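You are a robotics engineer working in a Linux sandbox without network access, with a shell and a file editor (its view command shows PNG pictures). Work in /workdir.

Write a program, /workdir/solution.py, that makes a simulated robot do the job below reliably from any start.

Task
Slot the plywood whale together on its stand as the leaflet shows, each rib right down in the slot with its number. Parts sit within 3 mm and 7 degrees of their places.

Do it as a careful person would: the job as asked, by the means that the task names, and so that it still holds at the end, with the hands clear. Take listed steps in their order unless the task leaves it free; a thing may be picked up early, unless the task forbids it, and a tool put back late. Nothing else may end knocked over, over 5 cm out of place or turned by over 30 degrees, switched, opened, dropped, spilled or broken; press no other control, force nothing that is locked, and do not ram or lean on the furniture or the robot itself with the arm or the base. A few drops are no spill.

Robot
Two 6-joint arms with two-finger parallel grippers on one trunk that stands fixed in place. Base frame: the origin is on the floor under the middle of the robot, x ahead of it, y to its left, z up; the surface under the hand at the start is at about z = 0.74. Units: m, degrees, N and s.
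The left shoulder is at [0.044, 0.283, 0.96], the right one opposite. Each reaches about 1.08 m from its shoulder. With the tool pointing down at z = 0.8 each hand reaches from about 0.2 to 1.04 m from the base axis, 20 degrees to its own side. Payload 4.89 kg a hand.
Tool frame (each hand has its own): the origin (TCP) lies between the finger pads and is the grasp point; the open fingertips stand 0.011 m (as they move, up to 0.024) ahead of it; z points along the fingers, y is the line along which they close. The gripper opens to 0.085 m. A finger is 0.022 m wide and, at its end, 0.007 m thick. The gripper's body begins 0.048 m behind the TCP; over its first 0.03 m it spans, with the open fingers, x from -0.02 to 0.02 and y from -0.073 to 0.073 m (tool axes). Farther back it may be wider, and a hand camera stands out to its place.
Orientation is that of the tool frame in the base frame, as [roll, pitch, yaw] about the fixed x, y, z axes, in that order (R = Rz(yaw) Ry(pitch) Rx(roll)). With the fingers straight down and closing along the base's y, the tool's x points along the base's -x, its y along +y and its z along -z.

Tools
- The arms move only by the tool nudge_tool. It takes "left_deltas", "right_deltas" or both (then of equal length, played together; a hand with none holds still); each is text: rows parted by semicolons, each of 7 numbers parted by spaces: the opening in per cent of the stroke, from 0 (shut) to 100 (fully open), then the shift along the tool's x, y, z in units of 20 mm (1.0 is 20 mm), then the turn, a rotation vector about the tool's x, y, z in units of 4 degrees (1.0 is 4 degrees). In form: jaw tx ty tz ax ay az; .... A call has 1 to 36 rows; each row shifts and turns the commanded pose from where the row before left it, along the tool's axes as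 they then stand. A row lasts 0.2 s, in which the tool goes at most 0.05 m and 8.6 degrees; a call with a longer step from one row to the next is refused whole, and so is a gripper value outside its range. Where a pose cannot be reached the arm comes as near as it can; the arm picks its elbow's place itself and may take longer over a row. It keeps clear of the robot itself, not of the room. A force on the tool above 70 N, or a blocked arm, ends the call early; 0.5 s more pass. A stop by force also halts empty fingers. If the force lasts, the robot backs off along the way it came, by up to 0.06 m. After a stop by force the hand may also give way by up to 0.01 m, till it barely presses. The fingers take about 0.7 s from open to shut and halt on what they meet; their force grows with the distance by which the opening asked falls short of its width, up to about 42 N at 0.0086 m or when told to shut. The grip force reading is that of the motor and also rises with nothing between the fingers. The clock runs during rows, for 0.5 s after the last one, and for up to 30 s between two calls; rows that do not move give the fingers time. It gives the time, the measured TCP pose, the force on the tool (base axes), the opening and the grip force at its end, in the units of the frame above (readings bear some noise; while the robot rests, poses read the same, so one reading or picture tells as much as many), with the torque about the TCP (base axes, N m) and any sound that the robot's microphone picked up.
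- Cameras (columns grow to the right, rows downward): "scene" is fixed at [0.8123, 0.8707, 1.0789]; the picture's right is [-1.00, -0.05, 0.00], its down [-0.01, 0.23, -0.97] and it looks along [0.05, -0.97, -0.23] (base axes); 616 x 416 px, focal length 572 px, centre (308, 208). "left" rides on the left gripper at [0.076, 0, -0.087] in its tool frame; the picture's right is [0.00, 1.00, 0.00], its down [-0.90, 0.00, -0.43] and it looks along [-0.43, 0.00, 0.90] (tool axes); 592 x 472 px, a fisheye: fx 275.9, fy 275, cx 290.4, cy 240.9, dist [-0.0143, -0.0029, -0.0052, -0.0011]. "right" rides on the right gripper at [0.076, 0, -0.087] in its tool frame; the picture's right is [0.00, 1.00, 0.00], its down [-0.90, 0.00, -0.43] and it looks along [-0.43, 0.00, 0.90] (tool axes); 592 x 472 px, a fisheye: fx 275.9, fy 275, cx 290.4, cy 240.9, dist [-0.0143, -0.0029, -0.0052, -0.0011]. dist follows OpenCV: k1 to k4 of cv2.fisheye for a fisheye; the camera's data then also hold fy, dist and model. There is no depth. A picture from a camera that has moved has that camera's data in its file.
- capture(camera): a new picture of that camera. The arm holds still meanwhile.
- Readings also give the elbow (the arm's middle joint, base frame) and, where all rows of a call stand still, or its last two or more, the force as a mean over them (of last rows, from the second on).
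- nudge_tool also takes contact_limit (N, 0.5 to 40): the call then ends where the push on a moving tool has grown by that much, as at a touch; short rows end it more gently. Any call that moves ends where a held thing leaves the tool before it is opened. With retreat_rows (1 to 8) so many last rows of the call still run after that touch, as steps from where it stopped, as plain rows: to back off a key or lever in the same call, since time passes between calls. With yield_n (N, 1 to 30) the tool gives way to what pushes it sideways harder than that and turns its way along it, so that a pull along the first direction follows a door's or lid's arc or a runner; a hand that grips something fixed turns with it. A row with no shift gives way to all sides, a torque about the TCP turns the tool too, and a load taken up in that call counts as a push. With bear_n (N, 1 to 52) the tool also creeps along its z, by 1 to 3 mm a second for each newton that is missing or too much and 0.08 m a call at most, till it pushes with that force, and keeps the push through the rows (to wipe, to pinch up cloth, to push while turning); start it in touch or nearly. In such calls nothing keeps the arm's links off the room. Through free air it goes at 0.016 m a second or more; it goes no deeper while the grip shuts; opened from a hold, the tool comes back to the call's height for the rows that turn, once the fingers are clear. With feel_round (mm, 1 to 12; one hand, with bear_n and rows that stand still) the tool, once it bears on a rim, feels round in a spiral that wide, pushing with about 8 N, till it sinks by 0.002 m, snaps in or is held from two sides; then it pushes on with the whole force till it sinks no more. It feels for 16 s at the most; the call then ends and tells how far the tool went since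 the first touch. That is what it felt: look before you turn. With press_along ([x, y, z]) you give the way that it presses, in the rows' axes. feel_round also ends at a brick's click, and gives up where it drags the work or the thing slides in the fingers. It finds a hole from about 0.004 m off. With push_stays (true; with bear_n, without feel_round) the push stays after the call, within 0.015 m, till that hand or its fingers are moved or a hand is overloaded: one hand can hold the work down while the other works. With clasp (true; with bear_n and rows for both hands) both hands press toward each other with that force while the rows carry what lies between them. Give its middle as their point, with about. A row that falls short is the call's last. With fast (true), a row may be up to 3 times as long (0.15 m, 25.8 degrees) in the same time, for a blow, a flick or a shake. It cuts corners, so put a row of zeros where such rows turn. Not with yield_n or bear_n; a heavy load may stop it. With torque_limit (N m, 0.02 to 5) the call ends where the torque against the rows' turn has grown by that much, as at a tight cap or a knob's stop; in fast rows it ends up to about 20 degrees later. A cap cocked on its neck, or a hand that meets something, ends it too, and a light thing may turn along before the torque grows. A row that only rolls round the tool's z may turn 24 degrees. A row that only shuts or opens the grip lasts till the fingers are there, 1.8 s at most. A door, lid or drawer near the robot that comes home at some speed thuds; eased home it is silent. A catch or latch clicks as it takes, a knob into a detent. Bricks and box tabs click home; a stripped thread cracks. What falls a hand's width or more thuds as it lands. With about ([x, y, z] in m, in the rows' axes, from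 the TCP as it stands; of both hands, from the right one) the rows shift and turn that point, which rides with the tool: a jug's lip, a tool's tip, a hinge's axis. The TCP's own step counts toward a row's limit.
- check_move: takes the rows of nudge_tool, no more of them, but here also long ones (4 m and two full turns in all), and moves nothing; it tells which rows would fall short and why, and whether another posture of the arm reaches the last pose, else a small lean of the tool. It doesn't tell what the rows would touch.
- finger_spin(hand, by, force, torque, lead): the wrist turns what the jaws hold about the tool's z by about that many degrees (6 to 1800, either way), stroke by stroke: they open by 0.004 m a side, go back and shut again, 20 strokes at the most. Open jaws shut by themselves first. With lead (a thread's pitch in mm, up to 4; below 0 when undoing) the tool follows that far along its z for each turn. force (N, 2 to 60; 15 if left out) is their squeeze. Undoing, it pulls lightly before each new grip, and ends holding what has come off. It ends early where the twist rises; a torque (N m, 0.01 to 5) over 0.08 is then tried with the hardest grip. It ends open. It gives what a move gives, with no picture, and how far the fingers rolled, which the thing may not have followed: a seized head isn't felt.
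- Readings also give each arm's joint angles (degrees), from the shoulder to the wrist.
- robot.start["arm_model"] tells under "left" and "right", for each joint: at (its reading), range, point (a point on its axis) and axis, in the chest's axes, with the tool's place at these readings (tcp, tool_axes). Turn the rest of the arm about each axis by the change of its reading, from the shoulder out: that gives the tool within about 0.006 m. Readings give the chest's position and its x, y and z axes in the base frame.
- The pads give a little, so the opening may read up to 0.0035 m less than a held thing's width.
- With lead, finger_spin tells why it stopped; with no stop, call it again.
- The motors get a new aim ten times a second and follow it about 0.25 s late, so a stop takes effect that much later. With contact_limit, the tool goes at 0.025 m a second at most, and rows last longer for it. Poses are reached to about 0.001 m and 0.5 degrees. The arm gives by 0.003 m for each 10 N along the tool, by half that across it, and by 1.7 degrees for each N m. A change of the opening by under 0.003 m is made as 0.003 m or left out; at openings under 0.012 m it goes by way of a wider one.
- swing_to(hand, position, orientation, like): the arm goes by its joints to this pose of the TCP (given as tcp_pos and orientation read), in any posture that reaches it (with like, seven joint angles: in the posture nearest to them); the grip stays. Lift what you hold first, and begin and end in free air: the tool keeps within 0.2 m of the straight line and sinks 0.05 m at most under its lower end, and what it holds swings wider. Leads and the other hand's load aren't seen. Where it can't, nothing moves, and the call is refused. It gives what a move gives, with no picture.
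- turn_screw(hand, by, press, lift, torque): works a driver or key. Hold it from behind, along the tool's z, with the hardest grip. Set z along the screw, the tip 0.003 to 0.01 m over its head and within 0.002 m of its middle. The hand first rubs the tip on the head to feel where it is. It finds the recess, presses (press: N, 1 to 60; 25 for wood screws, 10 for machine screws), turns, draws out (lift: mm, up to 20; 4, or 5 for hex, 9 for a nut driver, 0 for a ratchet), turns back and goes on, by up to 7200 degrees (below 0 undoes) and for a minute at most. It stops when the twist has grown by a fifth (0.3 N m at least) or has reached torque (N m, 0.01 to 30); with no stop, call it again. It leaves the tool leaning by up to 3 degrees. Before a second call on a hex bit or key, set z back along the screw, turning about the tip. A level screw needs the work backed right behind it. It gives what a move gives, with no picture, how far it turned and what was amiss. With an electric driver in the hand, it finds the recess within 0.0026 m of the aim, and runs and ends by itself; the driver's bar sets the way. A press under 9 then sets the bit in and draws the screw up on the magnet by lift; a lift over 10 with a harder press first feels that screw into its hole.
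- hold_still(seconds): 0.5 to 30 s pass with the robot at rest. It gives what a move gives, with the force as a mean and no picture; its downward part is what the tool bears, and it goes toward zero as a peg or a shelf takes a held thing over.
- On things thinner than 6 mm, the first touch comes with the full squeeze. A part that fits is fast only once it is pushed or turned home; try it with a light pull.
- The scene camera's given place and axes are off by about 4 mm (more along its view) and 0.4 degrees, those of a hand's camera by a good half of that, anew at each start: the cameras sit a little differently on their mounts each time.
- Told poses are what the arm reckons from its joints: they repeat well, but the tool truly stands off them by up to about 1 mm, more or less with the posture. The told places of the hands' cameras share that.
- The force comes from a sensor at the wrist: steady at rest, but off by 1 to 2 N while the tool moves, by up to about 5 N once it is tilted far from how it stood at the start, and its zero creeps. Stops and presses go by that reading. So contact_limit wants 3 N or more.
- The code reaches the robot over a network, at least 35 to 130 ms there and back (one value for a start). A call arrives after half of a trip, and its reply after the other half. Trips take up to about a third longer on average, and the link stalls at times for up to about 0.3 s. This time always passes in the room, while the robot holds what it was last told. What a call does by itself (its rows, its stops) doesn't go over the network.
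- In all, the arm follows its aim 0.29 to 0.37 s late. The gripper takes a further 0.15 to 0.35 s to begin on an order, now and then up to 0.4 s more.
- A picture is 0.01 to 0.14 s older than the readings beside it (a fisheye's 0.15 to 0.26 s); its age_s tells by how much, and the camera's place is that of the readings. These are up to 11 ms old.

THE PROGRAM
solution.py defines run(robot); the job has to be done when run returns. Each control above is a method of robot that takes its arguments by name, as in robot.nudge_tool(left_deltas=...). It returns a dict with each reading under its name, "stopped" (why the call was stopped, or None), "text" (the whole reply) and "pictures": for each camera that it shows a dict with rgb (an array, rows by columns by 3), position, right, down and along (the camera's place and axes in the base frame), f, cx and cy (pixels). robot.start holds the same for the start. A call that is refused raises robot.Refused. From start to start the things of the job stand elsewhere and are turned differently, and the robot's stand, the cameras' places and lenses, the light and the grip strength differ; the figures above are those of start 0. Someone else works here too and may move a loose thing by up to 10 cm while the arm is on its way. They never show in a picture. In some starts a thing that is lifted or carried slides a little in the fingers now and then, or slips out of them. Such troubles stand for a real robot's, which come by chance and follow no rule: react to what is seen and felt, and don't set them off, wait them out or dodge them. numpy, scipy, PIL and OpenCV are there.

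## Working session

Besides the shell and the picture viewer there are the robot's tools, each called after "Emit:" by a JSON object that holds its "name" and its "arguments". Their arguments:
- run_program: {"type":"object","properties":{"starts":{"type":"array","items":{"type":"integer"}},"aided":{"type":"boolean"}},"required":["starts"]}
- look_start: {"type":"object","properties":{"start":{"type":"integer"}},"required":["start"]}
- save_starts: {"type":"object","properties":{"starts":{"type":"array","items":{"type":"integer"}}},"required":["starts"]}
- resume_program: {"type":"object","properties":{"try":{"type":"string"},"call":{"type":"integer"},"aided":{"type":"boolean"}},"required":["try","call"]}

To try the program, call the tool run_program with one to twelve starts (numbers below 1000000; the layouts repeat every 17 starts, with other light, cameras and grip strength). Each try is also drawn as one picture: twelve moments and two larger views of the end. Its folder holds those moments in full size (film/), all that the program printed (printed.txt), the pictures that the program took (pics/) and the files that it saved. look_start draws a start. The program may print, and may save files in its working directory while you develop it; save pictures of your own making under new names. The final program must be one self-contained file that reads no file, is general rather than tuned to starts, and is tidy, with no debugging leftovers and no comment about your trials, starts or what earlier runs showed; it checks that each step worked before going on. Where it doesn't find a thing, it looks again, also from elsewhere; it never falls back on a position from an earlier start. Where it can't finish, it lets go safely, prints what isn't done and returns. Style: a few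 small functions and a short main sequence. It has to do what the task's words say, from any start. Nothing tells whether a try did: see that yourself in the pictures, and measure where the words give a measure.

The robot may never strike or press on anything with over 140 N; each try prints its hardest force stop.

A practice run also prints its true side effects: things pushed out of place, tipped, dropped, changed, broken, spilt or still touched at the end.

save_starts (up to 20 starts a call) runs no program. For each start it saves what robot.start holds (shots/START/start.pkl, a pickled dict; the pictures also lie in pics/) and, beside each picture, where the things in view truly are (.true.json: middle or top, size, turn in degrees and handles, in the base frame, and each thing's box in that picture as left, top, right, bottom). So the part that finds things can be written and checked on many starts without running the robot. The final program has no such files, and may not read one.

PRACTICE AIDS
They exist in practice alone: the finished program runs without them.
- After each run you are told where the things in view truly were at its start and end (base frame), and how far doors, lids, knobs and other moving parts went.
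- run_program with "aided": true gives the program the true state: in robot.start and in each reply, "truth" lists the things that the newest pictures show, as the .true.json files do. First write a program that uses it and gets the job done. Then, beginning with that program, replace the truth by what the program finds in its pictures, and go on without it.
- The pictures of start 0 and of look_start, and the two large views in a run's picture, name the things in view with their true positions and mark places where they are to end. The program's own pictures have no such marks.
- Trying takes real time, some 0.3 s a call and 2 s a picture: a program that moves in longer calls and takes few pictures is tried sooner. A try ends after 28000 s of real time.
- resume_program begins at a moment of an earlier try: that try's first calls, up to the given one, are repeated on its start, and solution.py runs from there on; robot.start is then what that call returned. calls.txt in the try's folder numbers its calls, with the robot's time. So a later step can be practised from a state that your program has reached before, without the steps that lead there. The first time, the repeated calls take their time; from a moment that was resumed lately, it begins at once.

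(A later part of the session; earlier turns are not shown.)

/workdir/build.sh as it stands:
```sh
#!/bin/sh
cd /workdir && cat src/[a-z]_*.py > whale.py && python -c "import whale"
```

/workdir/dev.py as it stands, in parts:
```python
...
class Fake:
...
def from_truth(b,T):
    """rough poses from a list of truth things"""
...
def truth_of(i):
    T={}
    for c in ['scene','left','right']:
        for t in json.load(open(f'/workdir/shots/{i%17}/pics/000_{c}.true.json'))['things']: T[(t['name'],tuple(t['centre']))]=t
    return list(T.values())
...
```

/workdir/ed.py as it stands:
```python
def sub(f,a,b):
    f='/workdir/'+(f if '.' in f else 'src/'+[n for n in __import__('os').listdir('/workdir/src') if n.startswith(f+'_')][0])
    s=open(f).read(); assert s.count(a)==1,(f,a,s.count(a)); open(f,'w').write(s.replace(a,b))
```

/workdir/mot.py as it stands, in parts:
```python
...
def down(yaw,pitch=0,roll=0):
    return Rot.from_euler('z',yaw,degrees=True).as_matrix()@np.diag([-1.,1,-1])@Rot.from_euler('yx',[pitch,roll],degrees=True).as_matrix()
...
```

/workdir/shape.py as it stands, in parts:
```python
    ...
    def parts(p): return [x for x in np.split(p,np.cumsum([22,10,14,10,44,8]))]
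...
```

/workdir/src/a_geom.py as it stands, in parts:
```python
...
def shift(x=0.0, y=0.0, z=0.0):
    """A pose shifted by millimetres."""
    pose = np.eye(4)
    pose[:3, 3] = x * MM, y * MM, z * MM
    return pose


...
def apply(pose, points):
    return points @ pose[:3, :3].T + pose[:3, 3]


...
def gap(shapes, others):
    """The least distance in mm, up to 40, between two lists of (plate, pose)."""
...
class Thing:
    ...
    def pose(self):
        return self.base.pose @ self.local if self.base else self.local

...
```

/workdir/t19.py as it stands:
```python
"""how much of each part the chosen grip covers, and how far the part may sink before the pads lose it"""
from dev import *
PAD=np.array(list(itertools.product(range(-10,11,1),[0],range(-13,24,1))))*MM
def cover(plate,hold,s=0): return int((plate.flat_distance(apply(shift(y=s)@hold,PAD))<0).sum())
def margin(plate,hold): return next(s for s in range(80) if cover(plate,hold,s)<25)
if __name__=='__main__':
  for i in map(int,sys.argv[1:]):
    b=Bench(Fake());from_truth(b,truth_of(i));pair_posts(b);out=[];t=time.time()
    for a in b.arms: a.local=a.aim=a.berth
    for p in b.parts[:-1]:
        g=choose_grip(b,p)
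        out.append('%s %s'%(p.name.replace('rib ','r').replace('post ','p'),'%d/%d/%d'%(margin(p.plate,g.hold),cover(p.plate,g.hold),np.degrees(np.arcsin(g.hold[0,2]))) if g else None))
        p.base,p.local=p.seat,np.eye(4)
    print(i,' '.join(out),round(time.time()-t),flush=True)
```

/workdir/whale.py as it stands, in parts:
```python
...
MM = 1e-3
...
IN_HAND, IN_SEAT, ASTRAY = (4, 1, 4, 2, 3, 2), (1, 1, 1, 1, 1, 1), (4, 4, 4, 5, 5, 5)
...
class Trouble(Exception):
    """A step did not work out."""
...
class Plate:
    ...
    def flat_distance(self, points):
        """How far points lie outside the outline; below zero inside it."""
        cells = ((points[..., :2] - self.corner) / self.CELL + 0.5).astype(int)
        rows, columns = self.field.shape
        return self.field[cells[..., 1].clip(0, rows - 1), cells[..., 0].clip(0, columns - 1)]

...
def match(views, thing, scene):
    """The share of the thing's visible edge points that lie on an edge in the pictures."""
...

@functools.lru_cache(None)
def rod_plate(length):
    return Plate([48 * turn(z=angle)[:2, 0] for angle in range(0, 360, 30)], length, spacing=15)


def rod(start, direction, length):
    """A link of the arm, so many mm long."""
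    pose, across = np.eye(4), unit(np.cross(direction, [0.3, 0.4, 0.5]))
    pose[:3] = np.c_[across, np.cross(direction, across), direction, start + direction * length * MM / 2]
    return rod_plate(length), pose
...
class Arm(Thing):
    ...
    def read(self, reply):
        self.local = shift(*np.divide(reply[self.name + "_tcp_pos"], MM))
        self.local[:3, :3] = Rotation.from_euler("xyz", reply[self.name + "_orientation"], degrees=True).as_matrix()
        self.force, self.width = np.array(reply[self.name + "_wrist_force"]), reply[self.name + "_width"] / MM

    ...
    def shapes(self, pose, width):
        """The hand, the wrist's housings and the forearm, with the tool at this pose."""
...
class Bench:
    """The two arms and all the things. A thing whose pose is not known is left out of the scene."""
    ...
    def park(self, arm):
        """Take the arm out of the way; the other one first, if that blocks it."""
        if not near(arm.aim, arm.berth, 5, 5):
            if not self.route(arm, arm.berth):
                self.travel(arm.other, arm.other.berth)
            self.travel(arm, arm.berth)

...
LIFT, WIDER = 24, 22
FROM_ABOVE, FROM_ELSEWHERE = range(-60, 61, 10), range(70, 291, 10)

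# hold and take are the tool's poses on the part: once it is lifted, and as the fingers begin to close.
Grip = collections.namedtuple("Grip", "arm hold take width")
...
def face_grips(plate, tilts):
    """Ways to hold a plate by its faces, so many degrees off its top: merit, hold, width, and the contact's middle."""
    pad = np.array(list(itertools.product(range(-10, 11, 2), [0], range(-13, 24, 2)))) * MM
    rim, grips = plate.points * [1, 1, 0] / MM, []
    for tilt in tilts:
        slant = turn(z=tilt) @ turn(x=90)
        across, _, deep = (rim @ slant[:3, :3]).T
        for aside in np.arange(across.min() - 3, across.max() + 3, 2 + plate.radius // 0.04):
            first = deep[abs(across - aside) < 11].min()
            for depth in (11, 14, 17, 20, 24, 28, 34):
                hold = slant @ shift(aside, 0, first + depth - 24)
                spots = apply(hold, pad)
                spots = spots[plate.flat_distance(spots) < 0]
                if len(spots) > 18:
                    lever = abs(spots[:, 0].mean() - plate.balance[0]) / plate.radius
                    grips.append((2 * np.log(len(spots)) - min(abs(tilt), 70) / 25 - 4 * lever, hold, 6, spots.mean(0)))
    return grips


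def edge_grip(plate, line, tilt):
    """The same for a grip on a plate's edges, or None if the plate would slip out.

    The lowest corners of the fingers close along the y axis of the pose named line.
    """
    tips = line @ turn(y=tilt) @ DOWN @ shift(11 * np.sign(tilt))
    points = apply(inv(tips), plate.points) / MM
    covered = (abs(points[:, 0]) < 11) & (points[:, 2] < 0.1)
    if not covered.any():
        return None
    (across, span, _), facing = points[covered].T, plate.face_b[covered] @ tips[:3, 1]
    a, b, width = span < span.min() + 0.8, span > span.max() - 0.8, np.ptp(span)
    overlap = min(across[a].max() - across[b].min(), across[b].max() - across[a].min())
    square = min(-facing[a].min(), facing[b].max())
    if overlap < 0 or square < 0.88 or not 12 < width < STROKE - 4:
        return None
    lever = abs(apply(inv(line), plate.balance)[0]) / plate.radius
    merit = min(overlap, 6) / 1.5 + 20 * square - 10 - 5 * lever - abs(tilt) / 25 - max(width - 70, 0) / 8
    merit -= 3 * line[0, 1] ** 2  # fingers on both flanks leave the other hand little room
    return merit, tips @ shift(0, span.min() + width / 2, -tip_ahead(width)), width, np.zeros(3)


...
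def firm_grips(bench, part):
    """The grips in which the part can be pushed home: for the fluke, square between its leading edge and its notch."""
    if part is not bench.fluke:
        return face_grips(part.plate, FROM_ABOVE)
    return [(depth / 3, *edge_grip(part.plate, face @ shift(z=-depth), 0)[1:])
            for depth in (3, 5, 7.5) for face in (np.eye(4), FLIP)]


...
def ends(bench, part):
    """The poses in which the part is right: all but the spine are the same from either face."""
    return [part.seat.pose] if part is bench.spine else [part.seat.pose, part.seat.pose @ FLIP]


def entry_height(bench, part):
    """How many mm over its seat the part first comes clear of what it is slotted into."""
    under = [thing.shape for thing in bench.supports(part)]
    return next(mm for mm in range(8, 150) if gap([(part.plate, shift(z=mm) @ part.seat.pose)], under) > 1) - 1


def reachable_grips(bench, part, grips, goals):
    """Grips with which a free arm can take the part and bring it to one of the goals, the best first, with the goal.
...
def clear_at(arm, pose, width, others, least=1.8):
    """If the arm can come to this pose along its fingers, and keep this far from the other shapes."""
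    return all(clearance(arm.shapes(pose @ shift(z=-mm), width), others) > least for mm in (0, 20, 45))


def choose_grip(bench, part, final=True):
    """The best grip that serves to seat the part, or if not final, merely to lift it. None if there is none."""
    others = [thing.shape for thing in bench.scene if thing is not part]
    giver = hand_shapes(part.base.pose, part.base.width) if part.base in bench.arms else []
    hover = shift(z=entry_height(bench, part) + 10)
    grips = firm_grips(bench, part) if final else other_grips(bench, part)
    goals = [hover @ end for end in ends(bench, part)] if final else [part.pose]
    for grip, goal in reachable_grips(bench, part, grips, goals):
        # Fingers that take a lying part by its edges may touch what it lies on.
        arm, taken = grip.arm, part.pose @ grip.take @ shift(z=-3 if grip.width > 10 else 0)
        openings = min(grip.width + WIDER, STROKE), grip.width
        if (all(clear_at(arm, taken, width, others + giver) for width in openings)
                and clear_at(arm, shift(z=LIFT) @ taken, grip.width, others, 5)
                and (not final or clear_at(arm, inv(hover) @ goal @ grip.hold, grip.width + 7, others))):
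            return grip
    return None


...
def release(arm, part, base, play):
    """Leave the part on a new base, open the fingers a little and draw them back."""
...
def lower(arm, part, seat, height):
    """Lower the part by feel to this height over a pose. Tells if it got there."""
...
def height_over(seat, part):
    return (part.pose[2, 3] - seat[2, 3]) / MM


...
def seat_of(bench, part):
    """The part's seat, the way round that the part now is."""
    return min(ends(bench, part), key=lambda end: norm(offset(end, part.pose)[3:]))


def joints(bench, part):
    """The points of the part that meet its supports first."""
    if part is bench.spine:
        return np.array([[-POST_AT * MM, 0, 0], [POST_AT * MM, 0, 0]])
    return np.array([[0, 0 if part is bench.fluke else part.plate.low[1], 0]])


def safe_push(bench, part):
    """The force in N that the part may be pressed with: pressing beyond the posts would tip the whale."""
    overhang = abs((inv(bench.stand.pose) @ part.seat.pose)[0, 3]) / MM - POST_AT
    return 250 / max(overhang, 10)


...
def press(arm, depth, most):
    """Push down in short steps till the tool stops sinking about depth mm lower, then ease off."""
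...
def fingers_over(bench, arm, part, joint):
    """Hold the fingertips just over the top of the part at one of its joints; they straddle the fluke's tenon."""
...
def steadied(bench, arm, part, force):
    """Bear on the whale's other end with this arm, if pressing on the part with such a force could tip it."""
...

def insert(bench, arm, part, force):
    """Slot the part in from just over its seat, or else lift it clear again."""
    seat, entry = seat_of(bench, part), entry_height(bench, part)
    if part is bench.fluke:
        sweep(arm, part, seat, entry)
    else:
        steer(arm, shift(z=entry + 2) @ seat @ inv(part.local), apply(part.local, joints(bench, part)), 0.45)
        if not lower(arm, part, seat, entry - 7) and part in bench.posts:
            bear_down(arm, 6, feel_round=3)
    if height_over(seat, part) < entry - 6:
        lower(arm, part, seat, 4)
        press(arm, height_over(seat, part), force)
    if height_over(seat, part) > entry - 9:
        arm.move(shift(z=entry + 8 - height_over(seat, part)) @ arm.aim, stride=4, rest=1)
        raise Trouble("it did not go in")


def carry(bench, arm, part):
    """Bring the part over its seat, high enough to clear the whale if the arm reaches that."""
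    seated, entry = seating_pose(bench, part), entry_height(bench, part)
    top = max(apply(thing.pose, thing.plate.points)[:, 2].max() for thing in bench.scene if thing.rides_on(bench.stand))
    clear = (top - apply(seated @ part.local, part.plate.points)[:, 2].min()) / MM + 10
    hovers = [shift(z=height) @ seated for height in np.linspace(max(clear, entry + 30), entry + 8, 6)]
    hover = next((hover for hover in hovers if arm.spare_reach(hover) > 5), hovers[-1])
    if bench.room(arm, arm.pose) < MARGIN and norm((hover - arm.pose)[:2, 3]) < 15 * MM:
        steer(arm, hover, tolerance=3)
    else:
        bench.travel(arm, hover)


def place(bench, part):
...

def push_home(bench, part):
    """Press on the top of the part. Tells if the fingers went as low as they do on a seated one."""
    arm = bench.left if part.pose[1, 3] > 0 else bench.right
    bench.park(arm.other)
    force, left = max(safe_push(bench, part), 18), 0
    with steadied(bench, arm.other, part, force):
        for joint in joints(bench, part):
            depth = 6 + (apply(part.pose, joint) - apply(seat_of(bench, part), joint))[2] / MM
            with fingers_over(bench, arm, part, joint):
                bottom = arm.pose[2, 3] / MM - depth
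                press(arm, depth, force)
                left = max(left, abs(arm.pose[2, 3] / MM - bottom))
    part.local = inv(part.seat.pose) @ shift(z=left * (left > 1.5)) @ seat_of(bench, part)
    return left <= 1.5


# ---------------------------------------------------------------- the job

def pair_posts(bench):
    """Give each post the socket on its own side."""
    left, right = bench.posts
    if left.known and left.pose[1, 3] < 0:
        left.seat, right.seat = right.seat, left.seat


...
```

```bash
cd /workdir; cat > t20.py <<'EOF'
"""why deeper grips are refused"""
from t19 import *
i=int(sys.argv[1])
b=Bench(Fake());from_truth(b,truth_of(i));pair_posts(b)
for a in b.arms: a.local=a.aim=a.berth
for p in b.parts[:-1]:
    if p.name in sys.argv[2:]:
        others=[t for t in b.scene if t is not p]
        hover=shift(z=entry_height(b,p)+10)
        G=reachable_grips(b,p,firm_grips(b,p),[hover@e for e in ends(b,p)])
        print(p.name,len(G))
        G=sorted(G,key=lambda g:-margin(p.plate,g[0].hold))
        import collections;seen=collections.Counter()
        for g,goal in G:
            m=margin(p.plate,g.hold)
            if seen[m]>14: continue
            arm=g.arm;taken=p.pose@g.take;seated=inv(hover)@goal@g.hold
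            def worst(pose,w): 
                S=arm.shapes(pose,w);r=[(gap(S,[t.shape]),t.name) for t in others];return min(r)
            a=min(worst(taken,28),worst(taken,6));c=worst(seated,13)
            if min(a[0],c[0])>-2.5:
                seen[m]+=1
                print(' margin',m,'cover',cover(p.plate,g.hold),arm.name,'tilt %.0f'%np.degrees(np.arcsin(g.hold[0,2])),'tip',(apply(g.hold,np.array([0,0,.024]))*1e3).round(0)[:2],'take %.1f %s'%a,'seat %.1f %s'%c)
            if sum(seen.values())>24: break
    p.base,p.local=p.seat,np.eye(4)
EOF
timeout 550 python t20.py 0 "rib 10" "rib 8" 2>&1 | head -70
```

```text
rib 8 4887
 margin 26 cover 189 left tilt 10 tip [-23. -11.] take -2.0 rack seat -2.0 post 2
 margin 26 cover 189 left tilt 10 tip [-23. -11.] take -2.0 rack seat -2.0 post 2
 margin 23 cover 220 left tilt 60 tip [-13.  -2.] take 0.4 rack seat -1.8 post 2
 margin 23 cover 202 left tilt 60 tip [-14.  -3.] take -1.8 rack seat -1.8 post 2
 margin 22 cover 343 left tilt 20 tip [25. -3.] take 4.3 rack seat -1.9 post 2
 margin 22 cover 233 left tilt 60 tip [-12.   0.] take 2.3 rack seat -1.6 post 2
 margin 22 cover 343 left tilt 20 tip [25. -3.] take 4.3 rack seat -1.9 post 2
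 margin 21 cover 316 left tilt -20 tip [-25.  -3.] take 4.5 rack seat -1.1 post 2
 margin 21 cover 166 left tilt -10 tip [23. -6.] take 3.3 rack seat -2.1 post 2
 margin 21 cover 151 left tilt 10 tip [-24.  -7.] take 2.3 rack seat -1.5 post 2
 margin 21 cover 257 left tilt 60 tip [-10.   4.] take 5.8 rack seat -1.6 post 2
 margin 21 cover 247 left tilt 60 tip [-11.   2.] take 4.0 rack seat -1.6 post 2
 margin 21 cover 316 left tilt -20 tip [-25.  -3.] take 4.5 rack seat -1.1 post 2
 margin 21 cover 166 left tilt -10 tip [23. -6.] take 3.3 rack seat -2.1 post 2
 margin 21 cover 151 left tilt 10 tip [-24.  -7.] take 2.3 rack seat -1.5 post 2
 margin 20 cover 275 left tilt 20 tip [27. -3.] take 4.5 rack seat -1.0 spine
 margin 20 cover 248 left tilt -40 tip [13.  0.] take 4.5 rack seat -1.8 post 2
 margin 20 cover 223 left tilt -40 tip [14. -1.] take 3.0 rack seat -2.3 post 2
 margin 20 cover 216 left tilt 40 tip [-15.  -2.] take 2.8 rack seat -2.3 post 2
 margin 20 cover 133 left tilt -10 tip [25. -8.] take 1.3 rack seat -0.5 post 2
 margin 20 cover 265 left tilt 60 tip [-9.  5.] take 7.4 rack seat -1.6 post 2
 margin 20 cover 117 left tilt 10 tip [-26.  -9.] take 0.3 rack seat 0.5 post 2
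 margin 20 cover 122 left tilt 20 tip [-23.  -7.] take 0.3 rack seat -1.8 post 2
 margin 20 cover 112 left tilt -20 tip [24. -9.] take -1.5 rack seat -1.3 post 2
 margin 20 cover 158 left tilt 50 tip [-16.  -4.] take -0.8 rack seat -1.0 post 2
rib 10 3987
 margin 17 cover 212 right tilt -10 tip [12. -4.] take -1.8 rack seat -1.5 spine
 margin 17 cover 212 right tilt -10 tip [12. -4.] take -1.8 rack seat -1.5 spine
 margin 17 cover 175 right tilt -10 tip [14. -4.] take -2.0 rack seat 0.5 spine
 margin 17 cover 175 right tilt -10 tip [14. -4.] take -2.0 rack seat 0.5 spine
 margin 16 cover 218 right tilt 0 tip [13. -2.] take -0.3 rack seat -1.8 spine
 margin 16 cover 218 right tilt 0 tip [13. -2.] take -0.3 rack seat -1.8 spine
 margin 16 cover 186 right tilt 0 tip [15. -2.] take -0.5 rack seat -1.9 spine
 margin 16 cover 186 right tilt 0 tip [15. -2.] take -0.5 rack seat -1.9 spine
 margin 16 cover 218 right tilt 0 tip [-13.  -2.] take -2.0 rack seat -1.8 spine
 margin 16 cover 218 right tilt 0 tip [-13.  -2.] take -2.0 rack seat -1.8 spine
 margin 15 cover 169 left tilt -20 tip [12. -3.] take -2.3 rack seat -1.2 spine
 margin 15 cover 169 right tilt -20 tip [12. -3.] take -2.3 rack seat -1.2 spine
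 margin 15 cover 169 right tilt -20 tip [12. -3.] take -2.3 rack seat -1.2 spine
 margin 15 cover 169 left tilt -20 tip [12. -3.] take -2.3 rack seat -1.2 spine
 margin 14 cover 172 right tilt -10 tip [13. -1.] take 1.5 rack seat -1.0 spine
 margin 14 cover 172 right tilt -10 tip [13. -1.] take 1.5 rack seat -1.0 spine
 margin 14 cover 159 right tilt -10 tip [-18.  -0.] take 1.8 rack seat -2.3 spine
 margin 14 cover 159 right tilt -10 tip [-18.  -0.] take 1.8 rack seat -2.3 spine
 margin 14 cover 150 right tilt 0 tip [17. -3.] take 0.5 rack seat -2.0 spine
 margin 14 cover 150 right tilt 0 tip [17. -3.] take 0.5 rack seat -2.0 spine
 margin 13 cover 158 left tilt 30 tip [-11.  -1.] take -2.0 rack seat -1.9 spine
 margin 13 cover 152 left tilt -30 tip [11. -1.] take -2.3 rack seat -1.8 spine
 margin 13 cover 139 right tilt -10 tip [15. -1.] take 1.0 rack seat 1.0 spine
 margin 13 cover 139 right tilt -10 tip [15. -1.] take 1.0 rack seat 1.0 spine
 margin 13 cover 152 right tilt -30 tip [11. -1.] take -2.3 rack seat -1.8 spine
```

```bash
cd /workdir; cat runs/049_start204/printed.txt | head -30; cat runs/049_start205/printed.txt | head -30; ls runs/049_start204 runs/049_start204/film; cat slides.py | head -40
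```

```text
rib 8: it has slipped out of the fingers
rib 8: it or its seat is nowhere to be seen
Stopped: the rib 8 could not be fitted
Not done: rib 8, rib 9, rib 10, spout, fluke
rib 10: it has slipped out of the fingers
rib 10: it or its seat is nowhere to be seen
rib 10: the rib 10 is not where it was
rib 10: it or its seat is nowhere to be seen
rib 10: there is no grip within reach
rib 10: there is no grip within reach
rib 10: there is no grip within reach
rib 10: there is no grip within reach
rib 10: there is no grip within reach
rib 10: there is no grip within reach
rib 10: there is no grip within reach
rib 10: the fingers did not get hold of it
rib 10: there is no grip within reach
rib 10: the fingers did not get hold of it
rib 10: there is no grip within reach
rib 10: the fingers did not get hold of it
rib 10: there is no grip within reach
Stopped: the rib 10 could not be fitted
Not done: rib 10, spout, fluke
runs/049_start204:
calls.txt
film
film.png
pics
printed.txt
solution.py

runs/049_start204/film:
00_0s.png
01_41s.png
02_111s.png
03_175s.png
04_242s.png
05_350s.png
06_496s.png
07_682s.png
08_898s.png
09_1133s.png
10_1331s.png
11_1516s.png
import sys,glob,re
for d in sorted(sum([glob.glob('runs/%s*'%a) for a in sys.argv[1:]],[])):
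    L=open(d+'/dev.txt').read().split('\n');out=[];k=0
    for i,l in enumerate(L):
        if l.startswith('  picked'):
            k+=1
            for m in L[i+1:i+3]:
                g=re.search(r'confirm #\d+ \[(\d+), \d+\] (\w+ ?\d*) ([\d.]+)/([\d.]+) .*moved (\S+) (\S+) (\S+) (\S+) (\S+) (\S+)',m)
                if g:
                    v=[float(x) for x in g.groups()[2:]]
                    if min(v[:2])<.6 or max(map(abs,v[2:5]))>2 or max(map(abs,v[5:]))>1.5: out.append('lift%d pic%s %s %s'%(k,g[1],g[2],v))
    print(d,k,*out,sep='\n   ')
```

```bash
cd /workdir; cat > t21.py <<'EOF'
import sys,glob,re
for d in sorted(glob.glob('runs/0*')):
    try: L=open(d+'/dev.txt').read().split('\n')
    except: continue
    if d[5:8]=='048': continue
    part=None;k=0;out=[];state=None
    for i,l in enumerate(L):
        g=re.match(r'(post \d|rib \d+|spine|spout|fluke) #',l)
        if g: part=g[1]
        if l.startswith('  grip'): grip=l
        if l.startswith('  picked'):
            k+=1
            if 'slipped' in l: out.append('lift%d %s OUT in pick'%(k,part))
            for m in L[i+1:i+5]:
                g=re.search(r'confirm #\d+ \[(\d+), \d+\] (\w+ ?\d*) ([\d.]+)/([\d.]+) .*moved (\S+) (\S+) (\S+) (\S+) (\S+) (\S+)',m)
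                if g:
                    v=[float(x) for x in g.groups()[2:]]
                    if max(map(abs,v[2:5]))>3 or max(map(abs,v[5:]))>4: out.append('lift%d %s slid %s'%(k,part,v[2:]))
                    break
        if 'RECOVER' in l and 'slipped' in l: out.append('lift%d %s OUT'%(k,part))
    if k>=10 or out: print(d[5:],k,' | '.join(out))
EOF
python t21.py
```

```text
Traceback (most recent call last):
  File "/workdir/t21.py", line 17, in <module>
    v=[float(x) for x in g.groups()[2:]]
       ~~~~~^^^
ValueError: could not convert string to float: '[0.2'
```

View /workdir/runs/049_start204/film.png

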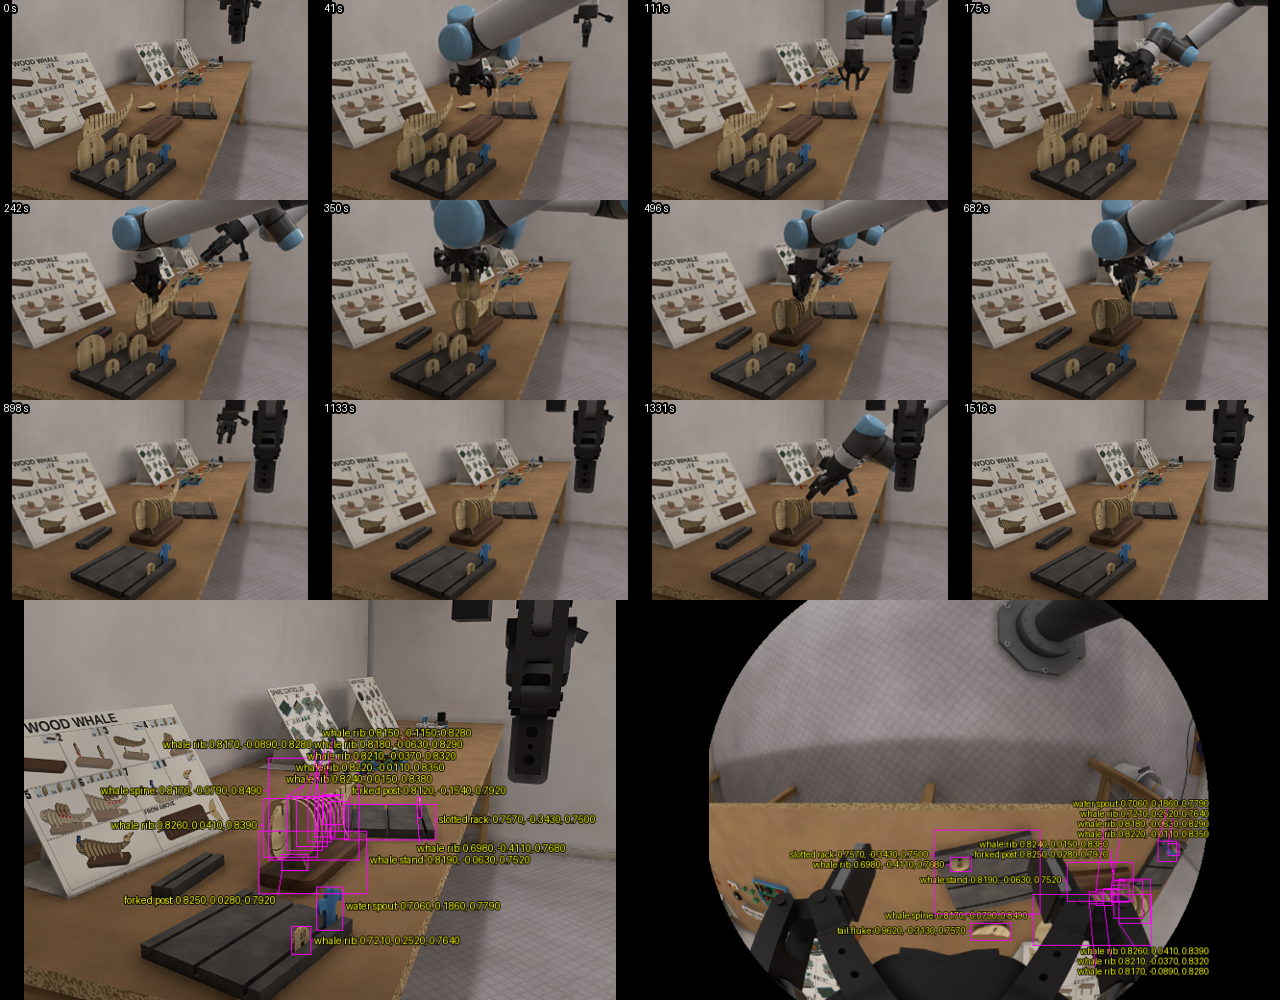

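```bash
cd /workdir; sed -i "s/v=\[float(x) for x in g.groups()\[2:\]\]/v=[float(x.strip('[],') or 0) for x in g.groups()[2:]]/" t21.py; python t21.py; cat runs/049_start204/calls.txt | grep -n -i -B6 -A3 "left the tool" | cut -c1-260 | head -40
```

```text
020_start32 15 
028_start36 15 lift2 post 2 slid [5.3, -0.6, 5.3, 0.2, 1.7, -0.2] | lift8 rib 5 slid [1.7, 1.0, 1.6, -0.7, 4.1, -0.7]
028_start46 15 
028_start55 15 
038_start100 15 lift5 rib 2 slid [7.4, -0.0, 8.4, 0.2, 10.0, 0.1] | lift14 spout slid [-3.6, -0.3, 10.5, 0.8, -1.0, 0.6]
038_start101 8 lift7 rib 4 slid [13.3, -0.6, 22.4, 0.1, 0.3, 0.8]
038_start102 17 
038_start103 17 lift5 rib 2 slid [12.0, 0.8, 19.8, -0.8, -0.6, 0.2] | lift16 spout slid [-0.9, -0.1, 4.8, 0.4, -1.2, -0.5]
038_start105 10 
038_start107 15 
038_start108 16 
038_start109 16 
042_start110 22 lift19 rib 10 OUT in pick | lift19 rib 10 OUT
042_start111 14 
042_start113 34 lift1 post 1 slid [2.7, -0.5, 16.6, 0.1, 0.7, 0.9]
045_start114 16 
045_start115 15 lift2 post 2 slid [-0.1, 0.1, 3.9, 0.1, 0.2, 0.6]
045_start117 15 
045_start118 16 
045_start119 15 
045_start120 15 
045_start121 14 lift6 rib 3 slid [10.8, -0.5, 25.2, 0.3, 0.7, 0.2] | lift9 rib 6 OUT
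045_start123 16 lift10 rib 7 slid [1.4, 0.8, 3.4, 0.2, 6.2, -1.1]
045_start130 20 lift14 spout OUT
047_start124 15 
047_start125 16 lift4 rib 1 slid [-1.8, 0.5, 7.2, 0.3, -9.0, 0.0] | lift7 rib 4 slid [-0.0, 0.2, 23.9, 0.0, -0.9, 1.2] | lift11 rib 8 OUT in pick | lift11 rib 8 OUT
047_start126 15 
047_start127 16 
047_start128 18 lift4 rib 1 slid [-0.3, -0.3, 24.3, 0.2, 0.6, 0.0] | lift6 rib 3 slid [7.7, 0.1, 14.0, 0.7, 0.1, 0.1] | lift10 rib 7 OUT
047_start129 15 
047_start131 18 lift1 post 1 slid [-2.0, -0.9, 24.2, 0.9, -7.0, -0.1] | lift3 post 2 slid [0.2, 0.2, 5.2, 0.3, -0.5, 2.4] | lift12 rib 8 OUT
047_start133 15 
```

```bash
cd /workdir; head -5 runs/049_start204/calls.txt | cut -c1-300; for r in 042_start110 045_start121 045_start130 047_start125 047_start128 047_start131; do echo == $r; grep -B3 -A1 "left the tool" runs/$r/dev.txt | cut -c1-230; done
```

```text
1 2.3 s nudge_tool
2 4.5 s nudge_tool
3 4.6 s capture
4 7.1 s nudge_tool
5 7.1 s capture
== 042_start110
  confirm #655 [262] rib 10 0.87 moved -1.1 -0.2 0.9 2.1 1.3 -0.9  
  grip PROVISIONAL left swing [ -3.   9. -65.] at [ -1.  -1. -19.] lean 0 spare 269 width 39 closing 60
  confirm #657 [262, 263] rib 10 0.86/0.55 moved 0.4 -0.5 0.2 2.5 1.0 -1.9  
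   # 660 nudge_tool STOPPED stopped in row 1 (left hand): the held thing left the tool; the commanded pose is now the measured one
  GRASP FAILED #660 TROUBLE it has slipped out of the fingers
  picked #660 TROUBLE it has slipped out of the fingers
  RECOVER #660 it has slipped out of the fingers
   # 661 nudge_tool STOPPED stopped in row 5 (left hand): the held thing left the tool; the commanded pose is now the measured one
survey #661 TROUBLE it has slipped out of the fingers ['-1.5 1.1 -2.3 0.0 -0.1 -0.2', '0.5 -0.2 -0.1 -0.0 0.1 -0.1'] missing []
== 045_start121
  grip  left swing [-10.   1. -90.] at [-21.  25.  -0.] lean 0 spare 34 width 6 closing -143
  confirm #294 [76, 77] rib 6 0.86/0.88 moved 0.0 0.1 -0.1 -0.0 -0.1 0.6  
  picked #298 left F 0.6 -0.3 -1.7 w 6.1
   # 299 nudge_tool STOPPED stopped in row 9 (left hand): the held thing left the tool; the commanded pose is now the measured one
  placed #299 TROUBLE it has slipped out of the fingers stand [827.9 -20.5 752.1] yaw -78.50 zro
== 045_start130
  grip  left swing [ -0.   0. -85.] at [-1. 49. -0.] lean 0 spare 244 width 6 closing -153
  confirm #421 [116, 117] spout 0.83/0.91 moved 0.0 0.1 0.0 0.0 0.0 0.1  
  picked #426 left F 0.5 0.5 -1.2 w 6.1
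   # 427 nudge_tool STOPPED stopped in row 12 (left hand): the held thing left the tool; the commanded pose is now the measured one
  placed #427 TROUBLE it has slipped out of the fingers stand [760.3  38.  751.9] yaw -73.04 zro
== 047_start125
  confirm #497 [176] rib 8 0.99 moved 0.0 0.1 -0.3 -0.1 -0.0 0.0  
  grip  left swing [-20.  -0. -89.] at [-24.  30.  -0.] lean 0 spare 236 width 6 closing -133
  confirm #499 [176, 177] rib 8 0.99/0.87 moved 0.0 0.0 -0.2 -0.0 -0.1 0.0  
   # 504 nudge_tool STOPPED stopped in row 4 (left hand): the held thing left the tool; the commanded pose is now the measured one
  picked #504 TROUBLE it has slipped out of the fingers
== 047_start128
  grip  right swing [ 0. -0. 86.] at [16. 25. -0.] lean 0 spare 197 width 6 closing 90
  confirm #502 [174, 175] rib 7 0.94/0.95 moved 0.9 -0.3 -1.1 0.6 0.7 0.6  
  picked #506 right F -0.6 -0.2 -0.5 w 6.1
   # 507 nudge_tool STOPPED stopped in row 18 (right hand): the held thing left the tool; the commanded pose is now the measured one
  placed #507 TROUBLE it has slipped out of the fingers stand [757.5   5.8 751.7] yaw -71.16 zro
== 047_start131
  grip  left swing [-40.   0. -90.] at [-30.  25.  -0.] lean 0 spare 162 width 6 closing -113
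  confirm #366 [101, 102] rib 8 0.93/0.76 moved 0.0 0.0 -0.1 -0.0 -0.1 0.0  
  picked #370 left F 1.0 -1.6 1.2 w 6.1
   # 371 nudge_tool STOPPED stopped in row 10 (left hand): the held thing left the tool; the commanded pose is now the measured one
  placed #371 TROUBLE it has slipped out of the fingers stand [ 873.2 -107.9  751.7] yaw -88.22 
```

```bash
cd /workdir; cat res.py full.py drop.py; cat rep.py; grep -n "^rib [6-9]\|^spout" runs/047_start128/dev.txt runs/047_start131/dev.txt runs/045_start121/dev.txt runs/045_start130/dev.txt; sed -n '/^rib 5/,/^rib 7/p' runs/047_start129/dev.txt | cut -c1-200
```

```text
import sys; sys.path.insert(0,'/workdir')
import dev,whale as W
from dev import *
def at(robot,run,call):
    dev.logged();r=Proxy(robot);b=W.Bench(r);L=pickle.load(open(sorted(glob.glob('/workdir/runs/%s*'%run))[-1]+'/log.pkl','rb'))
    resume_state(b,run,max(i for i,l in enumerate(L) if l['call']<=call));return b
def finish(b,parts,look=False):
    try:
        for p in parts: W.fit_in(b,p)
        if look: W.inspect(b)
    except Trouble as e: print('Stopped',e)
    print('clock',b.left.robot.clock,'calls',b.left.robot.n)
import sys; sys.path.insert(0,'/workdir')
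import dev,whale
def run(robot):
    dev.logged(); whale.run(dev.Proxy(robot))
"""full run in which some parts are let fall on purpose, to practise the recovery"""
import sys; sys.path.insert(0,'/workdir')
import dev,whale as W
from dev import *
def forced(names,rng):
    carry=W.carry;done=set()
    def c(b,arm,p):
        if p.name in names and p.name not in done:
            done.add(p.name);move=arm.move
            def m(*way,**k):
                del arm.move
                poses=[q for a,c in zip([arm.aim,*way],way) for q in between(a,c)]
                n=int(rng.integers(2,max(3,min(13,len(poses)))));move(*poses[:n]) if False else [move(*[w for w in way if any(near(w,q,.1,.1) for q in poses[:n])],poses[n-1])]
                dprint('  DROP',p.name,'row',n,'of',len(poses),(p.middle*1e3).round())
                w=arm.width;arm.set_jaw(min(w+10,STROKE));arm.set_jaw(0)
                raise Dropped('let fall')
            arm.move=m
        return carry(b,arm,p)
    W.carry=c
def go(robot,names):
    dev.logged();r=Proxy(robot);forced(names,np.random.default_rng(my_start()))
    b=W.Bench(r);W.survey(b);W.pair_posts(b)
    last=max(i for i,p in enumerate(b.parts) if p.name in names)
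    for i,p in enumerate(b.parts[:last+1]):
        if i>2 and p.name not in names and not(p is b.ribs[2] and 'fluke' in names or p is b.ribs[8] and 'spout' in names): continue
        try: W.fit_in(b,p)
        except Trouble as e:
            print('Stopped',e)
            for a in b.arms:
                with contextlib.suppress(Trouble): W.withdraw(b,a)
            if i<3: break
    print('not seated',[p.name for p in b.parts if p.name in names and not is_seated(b,p)])
import sys,glob,re
for d in sorted(sum([glob.glob('runs/%s*'%a) for a in sys.argv[1:]],[])):
    print('==',d);cur=''
    for l in open(d+'/dev.txt'):
        m=re.match(r'^(post \d|rib \d+|spine|spout|fluke) #',l)
        if m: cur=m[1]
        if re.search(r'RECOVER|ASTRAY|SLIPPED|GAVE|PUSH|HOLD_OUT|FAILED|SWEEP|DROP|^survey.*(TROUBLE|missing \[.+\])|^inspect.*\[.+\]|STOPPED(?!.*sank and)',l): print('  ',cur,'|',l.strip()[:int(__import__('os').environ.get('W',150))])
runs/047_start128/dev.txt:120:rib 6 #469 t=990 11:49:14
runs/047_start128/dev.txt:132:rib 7 #497 t=1054 11:50:45
runs/047_start128/dev.txt:161:rib 8 #603 t=1304 11:55:34
runs/047_start128/dev.txt:173:rib 9 #634 t=1378 11:57:11
runs/047_start128/dev.txt:198:spout #695 t=1518 12:00:06
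runs/047_start131/dev.txt:118:rib 6 #301 t=666 11:43:29
runs/047_start131/dev.txt:130:rib 7 #331 t=730 11:44:50
runs/047_start131/dev.txt:142:rib 8 #361 t=802 11:46:26
runs/047_start131/dev.txt:163:rib 9 #439 t=1005 11:50:39
runs/047_start131/dev.txt:187:spout #500 t=1153 11:53:48
runs/045_start121/dev.txt:106:rib 6 #289 t=601 10:37:12
runs/045_start121/dev.txt:134:rib 7 #379 t=835 10:41:59
runs/045_start121/dev.txt:146:rib 8 #408 t=902 10:43:15
runs/045_start121/dev.txt:158:rib 9 #435 t=972 10:44:38
runs/045_start130/dev.txt:103:rib 6 #259 t=530 10:35:49
runs/045_start130/dev.txt:115:rib 7 #293 t=601 10:37:20
runs/045_start130/dev.txt:127:rib 8 #320 t=666 10:38:30
runs/045_start130/dev.txt:139:rib 9 #345 t=734 10:40:27
runs/045_start130/dev.txt:163:spout #416 t=882 10:43:54
rib 5 #234 t=500 11:39:48
  confirm #237 [72] rib 5 0.86 moved -0.0 0.0 0.3 -0.0 -0.0 -0.2  
  grip  right swing [ 0.  1. 67.] at [18. 31. -0.] lean 0 spare 151 width 6 closing 90
  confirm #239 [72, 73] rib 5 0.87/0.95 moved -0.1 0.1 0.1 0.0 0.0 0.6  
  picked #243 right F 0.5 0.5 -0.1 w 5.9
  confirm #247 [74, 75] rib 5 0.79/0.90 spine 0.88/0.82 moved 0.3 0.3 -0.4 -0.5 0.4 -0.9  
  confirm #250 [76, 77] rib 5 0.78/0.73 spine 0.85/0.85 moved 0.1 0.5 0.1 -0.0 -0.4 -0.3  
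    lower #256 1.0 65.6 0.6 0.3 0.2 -0.0 -> 0.9 56.3 0.6 F 1.2 0.5 0.4 True
    lower #257 0.9 56.3 0.6 0.3 0.2 -0.0 -> 0.2 3.2 0.5 F 0.7 0.6 1.9 True
    press #261 0.5:1 -0.2:5 -0.3:7 -0.1:3 side 1
  placed #265  stand [798.2 -42.  751.9] yaw -76.41 zro
  confirm #265 [78, 79] rib 5 0.72/0.79 spine 0.87/0.83 moved -0.5 0.2 0.1 0.3 -0.2 -0.1  SEAT 0.1 0.1 0.3 -0.1 0.0 -0.1
rib 6 #265 t=567 11:41:21
  confirm #268 [80] rib 6 0.78 moved 0.0 0.1 -0.3 -0.0 -0.0 -0.1  
  grip  left swing [-10.   0. -90.] at [-21.  25.  -0.] lean 0 spare 134 width 6 closing -143
  confirm #270 [80, 81] rib 6 0.76/0.94 moved -0.0 0.0 -0.2 0.0 -0.0 0.2  
  picked #275 left F 0.1 0.1 -0.5 w 5.9
  confirm #279 [82, 83] rib 6 0.90/0.80 spine 0.80/0.84 moved -1.4 -0.1 0.8 0.6 0.0 1.3  
  confirm #282 [84, 85] rib 6 0.86/0.80 spine 0.81/0.81 moved 0.3 -0.1 -0.4 0.3 0.6 0.1  
    lower #286 -0.1 58.9 -0.5 -0.0 -0.1 0.1 -> -0.0 49.5 -0.4 F -0.9 -0.5 0.8 True
    lower #288 -0.0 49.5 -0.4 -0.0 -0.1 0.2 -> 1.2 3.3 -0.6 F -1.9 -0.7 4.1 True
    press #292 0.7:4 -0.2:5 -0.4:10 -0.2:4 side 2
  placed #296  stand [798.  -41.6 751.9] yaw -76.46 zro
  confirm #296 [86, 87] rib 6 0.86/0.94 spine 0.77/0.83 moved -0.8 -0.4 1.1 -0.5 0.6 0.0  SEAT 0.3 -0.5 0.2 -0.7 0.4 0.3
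rib 7 #296 t=636 11:42:49
```

```bash
cd /workdir; grep -h -B3 "PUSH_HOME" runs/0[34]*/dev.txt | cut -c1-190 | tail -70; grep -c "PUSH_HOME" runs/0[234]*/dev.txt | grep -v ":0"
```

```text
  placed #222  stand [808.1 -67.6 751.9] yaw -83.94 zro
  confirm #222 [63, 64] rib 3 0.24/0.95 spine 0.74/0.82 moved 0.8 -0.1 1.6 -0.2 0.0 0.1  SEAT 1.2 3.9 0.1 0.3 0.0 -0.0
    press #232 7.4:0 5.4:0 2.1:-1 0.3:-0 -0.8:4 -0.9:7 -0.8:2 side 1
  PUSH_HOME #233 True
--
  placed #216  stand [827.7 -21.2 752.1] yaw -78.72 zro
  confirm #216 [58, 59] rib 3 0.38/0.92 spine 0.78/0.88 moved 0.1 0.2 1.0 0.2 -0.1 -0.1  SEAT -0.0 3.3 0.5 -0.4 0.1 -0.2
    press #225 7.2:-0 4.4:-0 2.5:0 -0.6:0 -1.0:3 -0.8:1 side 1
  PUSH_HOME #226 True
--
  placed #391  stand [758.    5.3 751.7] yaw -71.31 zro
  confirm #391 [148, 149] rib 3 0.22/0.70 spine 0.82/0.87 moved 0.1 0.1 1.1 0.1 0.8 0.0  SEAT -2.3 14.0 0.5 -0.3 0.7 -0.0
    press #406 17.2:0 14.9:-0 12.0:-0 10.2:0 7.0:0 5.1:-0 2.1:1 0.2:1 -0.2:6 -0.5:9 -0.5:13 -0.2:2 side 1
  PUSH_HOME #407 True
--
  placed #117  stand [ 872.3 -107.4  751.8] yaw -88.40 
  confirm #117 [35, 36] post 2 0.31/0.79 stand 0.57/0.42 moved -0.8 -0.0 0.0 -0.6 0.4 -0.0  SEAT -2.6 -2.7 -0.7 0.6 -2.2 -0.3
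    press #124 0.3:0 -0.4:3 -0.4:8 -0.3:1 side 1
  PUSH_HOME #125 True
runs/026_start28/dev.txt:8
runs/026_start38/dev.txt:8
runs/028_start36/dev.txt:2
runs/038_start103/dev.txt:1
runs/045_start121/dev.txt:1
runs/047_start128/dev.txt:1
runs/047_start131/dev.txt:1
```

```bash
cd /workdir; mkdir -p old/c9a; cp -r src whale.py old/c9a/; cat > /tmp/e.py <<'EOF'
import sys; sys.path.insert(0,'/workdir')
from ed import sub
sub('f','''FROM_ABOVE, FROM_ELSEWHERE = range(-60, 61, 10), range(70, 291, 10)
''','''FROM_ABOVE, FROM_ELSEWHERE = range(-60, 61, 10), range(70, 291, 10)
PAD = np.array(list(itertools.product(range(-10, 11, 2), [0], range(-13, 24, 2)))) * MM
''')
sub('f','''    pad = np.array(list(itertools.product(range(-10, 11, 2), [0], range(-13, 24, 2)))) * MM
''','')
sub('f','''for depth in (11, 14, 17, 20, 24, 28, 34):''','''for depth in (11, 14, 17, 20, 24, 27.5, 31, 34.5):''')
sub('f','apply(hold, pad)','apply(hold, PAD)')
sub('f','''def edge_grip(plate, line, tilt):''','''@functools.lru_cache(None)
def deep_grips(plate):
    """The grips from above, with more merit the further the plate could slide down and still be held."""
    slid = np.outer(np.arange(36), [0, MM, 0])[:, None]
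    return [(merit + np.mean((plate.flat_distance(apply(hold, PAD) + slid) < 0).sum(1) > 6) * 12, hold, *rest)
            for merit, hold, *rest in face_grips(plate, FROM_ABOVE)]


def edge_grip(plate, line, tilt):''')
sub('f','''        return face_grips(part.plate, FROM_ABOVE)
    return [(depth''','''        return deep_grips(part.plate)
    return [(depth''')
sub('f','''    hover = shift(z=entry_height(bench, part) + 10)
''','''    entry = entry_height(bench, part)
    hover, nearly_down = shift(z=entry + 10), shift(z=0 if part is bench.fluke else entry / 4)
''')
sub('f','''clear_at(arm, inv(hover) @ goal @ grip.hold, grip.width + 7, others))):''','''clear_at(arm, nearly_down @ inv(hover) @ goal @ grip.hold, 13, others))):''')
sub('f',''' @ grip.hold, 13, others))):''',''' @ grip.hold, grip.width + 7, others))):''')
sub('g','''def insert(bench, arm, part, force):
    """Slot the part in from just over its seat, or else lift it clear again."""
    seat, entry = seat_of(bench, part), entry_height(bench, part)
''','''def insert(bench, arm, part, force):
    """Slot the part in from just over its seat, or else lift it clear again. Tells if the hand had room to press."""
    seat, entry = seat_of(bench, part), entry_height(bench, part)
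    others = [thing.shape for thing in bench.scene if thing is not part]
    short = next((mm for mm in range(entry // 2)
                  if clear_at(arm, shift(z=mm) @ seat @ inv(part.local), arm.width + 7, others, 1)), entry // 2)
''')
sub('g','''        lower(arm, part, seat, 4)
        press(arm, height_over(seat, part), force)
''','''        lower(arm, part, seat, max(short + 1, 4))
        if not short:
            press(arm, height_over(seat, part), force)
''')
sub('g','''        raise Trouble("it did not go in")
''','''        raise Trouble("it did not go in")
    return not short


def push_down(bench, arm, part, force):
    """Press on the top of the part. Tells if the fingers went as low as they do on a seated one."""
    left = 0
    for joint in joints(bench, part):
        depth = 6 + (apply(part.pose, joint) - apply(seat_of(bench, part), joint))[2] / MM
        with fingers_over(bench, arm, part, joint):
            bottom = arm.pose[2, 3] / MM - depth
            press(arm, depth, force)
            left = max(left, abs(arm.pose[2, 3] / MM - bottom))
    part.local = inv(part.seat.pose) @ shift(z=left * (left > 1.5)) @ seat_of(bench, part)
    return left <= 1.5
''')
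sub('g','''        insert(bench, arm, part, force)
        release(arm, part, part.seat, IN_SEAT)
''','''        pressed = insert(bench, arm, part, force)
        release(arm, part, part.seat, IN_SEAT)
        if not pressed:
            push_down(bench, arm, part, force)
''')
s=open('/workdir/src/g_job.py').read()
a=s.index('def push_home');b=s.index('# ---------------------------------------------------------------- the job')
s=s[:a]+'''def push_home(bench, part):
    """Push firmly on a part that stands too high. Tells if it went right down."""
    arm, force = bench.left if part.pose[1, 3] > 0 else bench.right, max(safe_push(bench, part), 18)
    bench.park(arm.other)
    with steadied(bench, arm.other, part, force):
        return push_down(bench, arm, part, force)


'''+s[b:]
open('/workdir/src/g_job.py','w').write(s)
EOF
python /tmp/e.py && ./build.sh && awk 'length>120' whale.py; (timeout 560 python t19.py 0 1 2 > o1.txt 2>&1 & timeout 560 python t19.py 4 9 11 > o2.txt 2>&1; wait); cat o1.txt o2.txt
```

```text
0 p1 32/618/0 p2 32/618/0 spine 37/704/39 r1 35/695/-20 r2 35/667/-20 r3 35/650/-20 r4 35/630/20 r5 35/607/-20 r6 35/573/20 r7 31/579/0 r8 25/345/10 r9 19/257/0 r10 7/69/20 spout 30/606/0 50
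1 p1 32/618/0 p2 32/618/0 spine 33/634/-10 r1 35/695/-20 r2 35/667/20 r3 35/660/20 r4 35/630/20 r5 35/607/-20 r6 35/573/20 r7 31/579/0 r8 25/345/10 r9 19/257/0 r10 11/120/0 spout 30/606/0 55
2 p1 32/618/0 p2 32/618/0 spine 37/704/39 r1 35/692/20 r2 35/667/-20 r3 35/650/-20 r4 35/630/20 r5 35/607/-20 r6 35/573/20 r7 31/579/0 r8 25/345/10 r9 19/257/0 r10 7/69/20 spout 30/606/0 45
4 p1 30/590/-10 p2 32/618/0 spine 33/634/-10 r1 35/695/-20 r2 35/667/20 r3 35/650/-20 r4 35/630/20 r5 35/607/-20 r6 35/573/20 r7 31/579/0 r8 24/296/20 r9 19/257/0 r10 11/120/0 spout 31/613/10 56
9 p1 32/618/0 p2 32/618/0 spine 37/704/39 r1 35/695/-20 r2 35/667/20 r3 35/650/-20 r4 35/630/20 r5 35/607/-20 r6 35/574/-20 r7 31/579/0 r8 23/382/0 r9 19/257/0 r10 10/97/10 spout 30/606/0 57
11 p1 32/618/0 p2 32/618/0 spine 31/580/0 r1 35/695/-20 r2 35/667/-20 r3 35/650/-20 r4 35/630/20 r5 35/607/-20 r6 35/574/-20 r7 31/579/0 r8 23/382/0 r9 19/257/0 r10 11/120/0 spout 31/613/10 54
```

```bash
cd /workdir; cat > /tmp/e.py <<'EOF'
import sys; sys.path.insert(0,'/workdir')
from ed import sub
sub('f','''def face_grips(plate, tilts):''','''def face_grips(plate, tilts, depths=(11, 14, 17, 20, 24, 28, 34)):''')
sub('f','''for depth in (11, 14, 17, 20, 24, 27.5, 31, 34.5):''','''for depth in depths:''')
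sub('f','''    slid = np.outer(np.arange(36), [0, MM, 0])[:, None]
''','''    slid = np.outer(np.arange(36), [0, MM, 0])[:, None]
    depths = np.arange(34.5, 10, -1 if plate.radius < 40 * MM else -3.5)
''')
sub('f','''in face_grips(plate, FROM_ABOVE)]''','''in face_grips(plate, FROM_ABOVE, tuple(depths))]''')
sub('f','else entry / 4)','else 0.28 * entry)')
EOF
python /tmp/e.py && ./build.sh && awk 'length>120' whale.py; (timeout 560 python t19.py 0 1 2 > o1.txt 2>&1 & timeout 560 python t19.py 4 9 11 > o2.txt 2>&1; wait); cat o1.txt o2.txt
```

```text
0 p1 32/618/0 p2 32/618/0 spine 37/704/39 r1 35/695/-20 r2 35/667/-20 r3 35/650/-20 r4 35/630/20 r5 35/607/-20 r6 35/573/20 r7 31/579/0 r8 27/381/10 r9 22/291/0 r10 8/74/20 spout 30/606/0 102
1 p1 32/618/0 p2 32/618/0 spine 33/634/-10 r1 35/695/-20 r2 35/667/20 r3 35/660/20 r4 35/630/20 r5 35/607/-20 r6 35/573/20 r7 31/579/0 r8 27/381/10 r9 22/291/0 r10 14/145/0 spout 30/606/0 100
2 p1 32/618/0 p2 32/618/0 spine 37/704/39 r1 35/692/20 r2 35/667/-20 r3 35/650/-20 r4 35/630/20 r5 35/607/-20 r6 35/573/20 r7 31/579/0 r8 27/381/10 r9 22/291/0 r10 8/74/20 spout 30/606/0 92
4 p1 30/590/-10 p2 32/618/0 spine 33/634/-10 r1 35/695/-20 r2 35/667/20 r3 35/650/-20 r4 35/630/20 r5 35/607/-20 r6 35/573/20 r7 31/579/0 r8 24/306/20 r9 22/291/0 r10 14/145/0 spout 31/613/10 113
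9 p1 32/618/0 p2 32/618/0 spine 37/704/39 r1 35/695/-20 r2 35/667/20 r3 35/650/-20 r4 35/630/20 r5 35/607/-20 r6 35/574/-20 r7 31/579/0 r8 27/454/0 r9 22/291/0 r10 12/112/10 spout 30/606/0 97
11 p1 32/618/0 p2 32/618/0 spine 31/580/0 r1 35/695/-20 r2 35/667/-20 r3 35/650/-20 r4 35/630/20 r5 35/607/-20 r6 35/574/-20 r7 31/579/0 r8 27/454/0 r9 22/291/0 r10 14/145/0 spout 31/613/10 95
```

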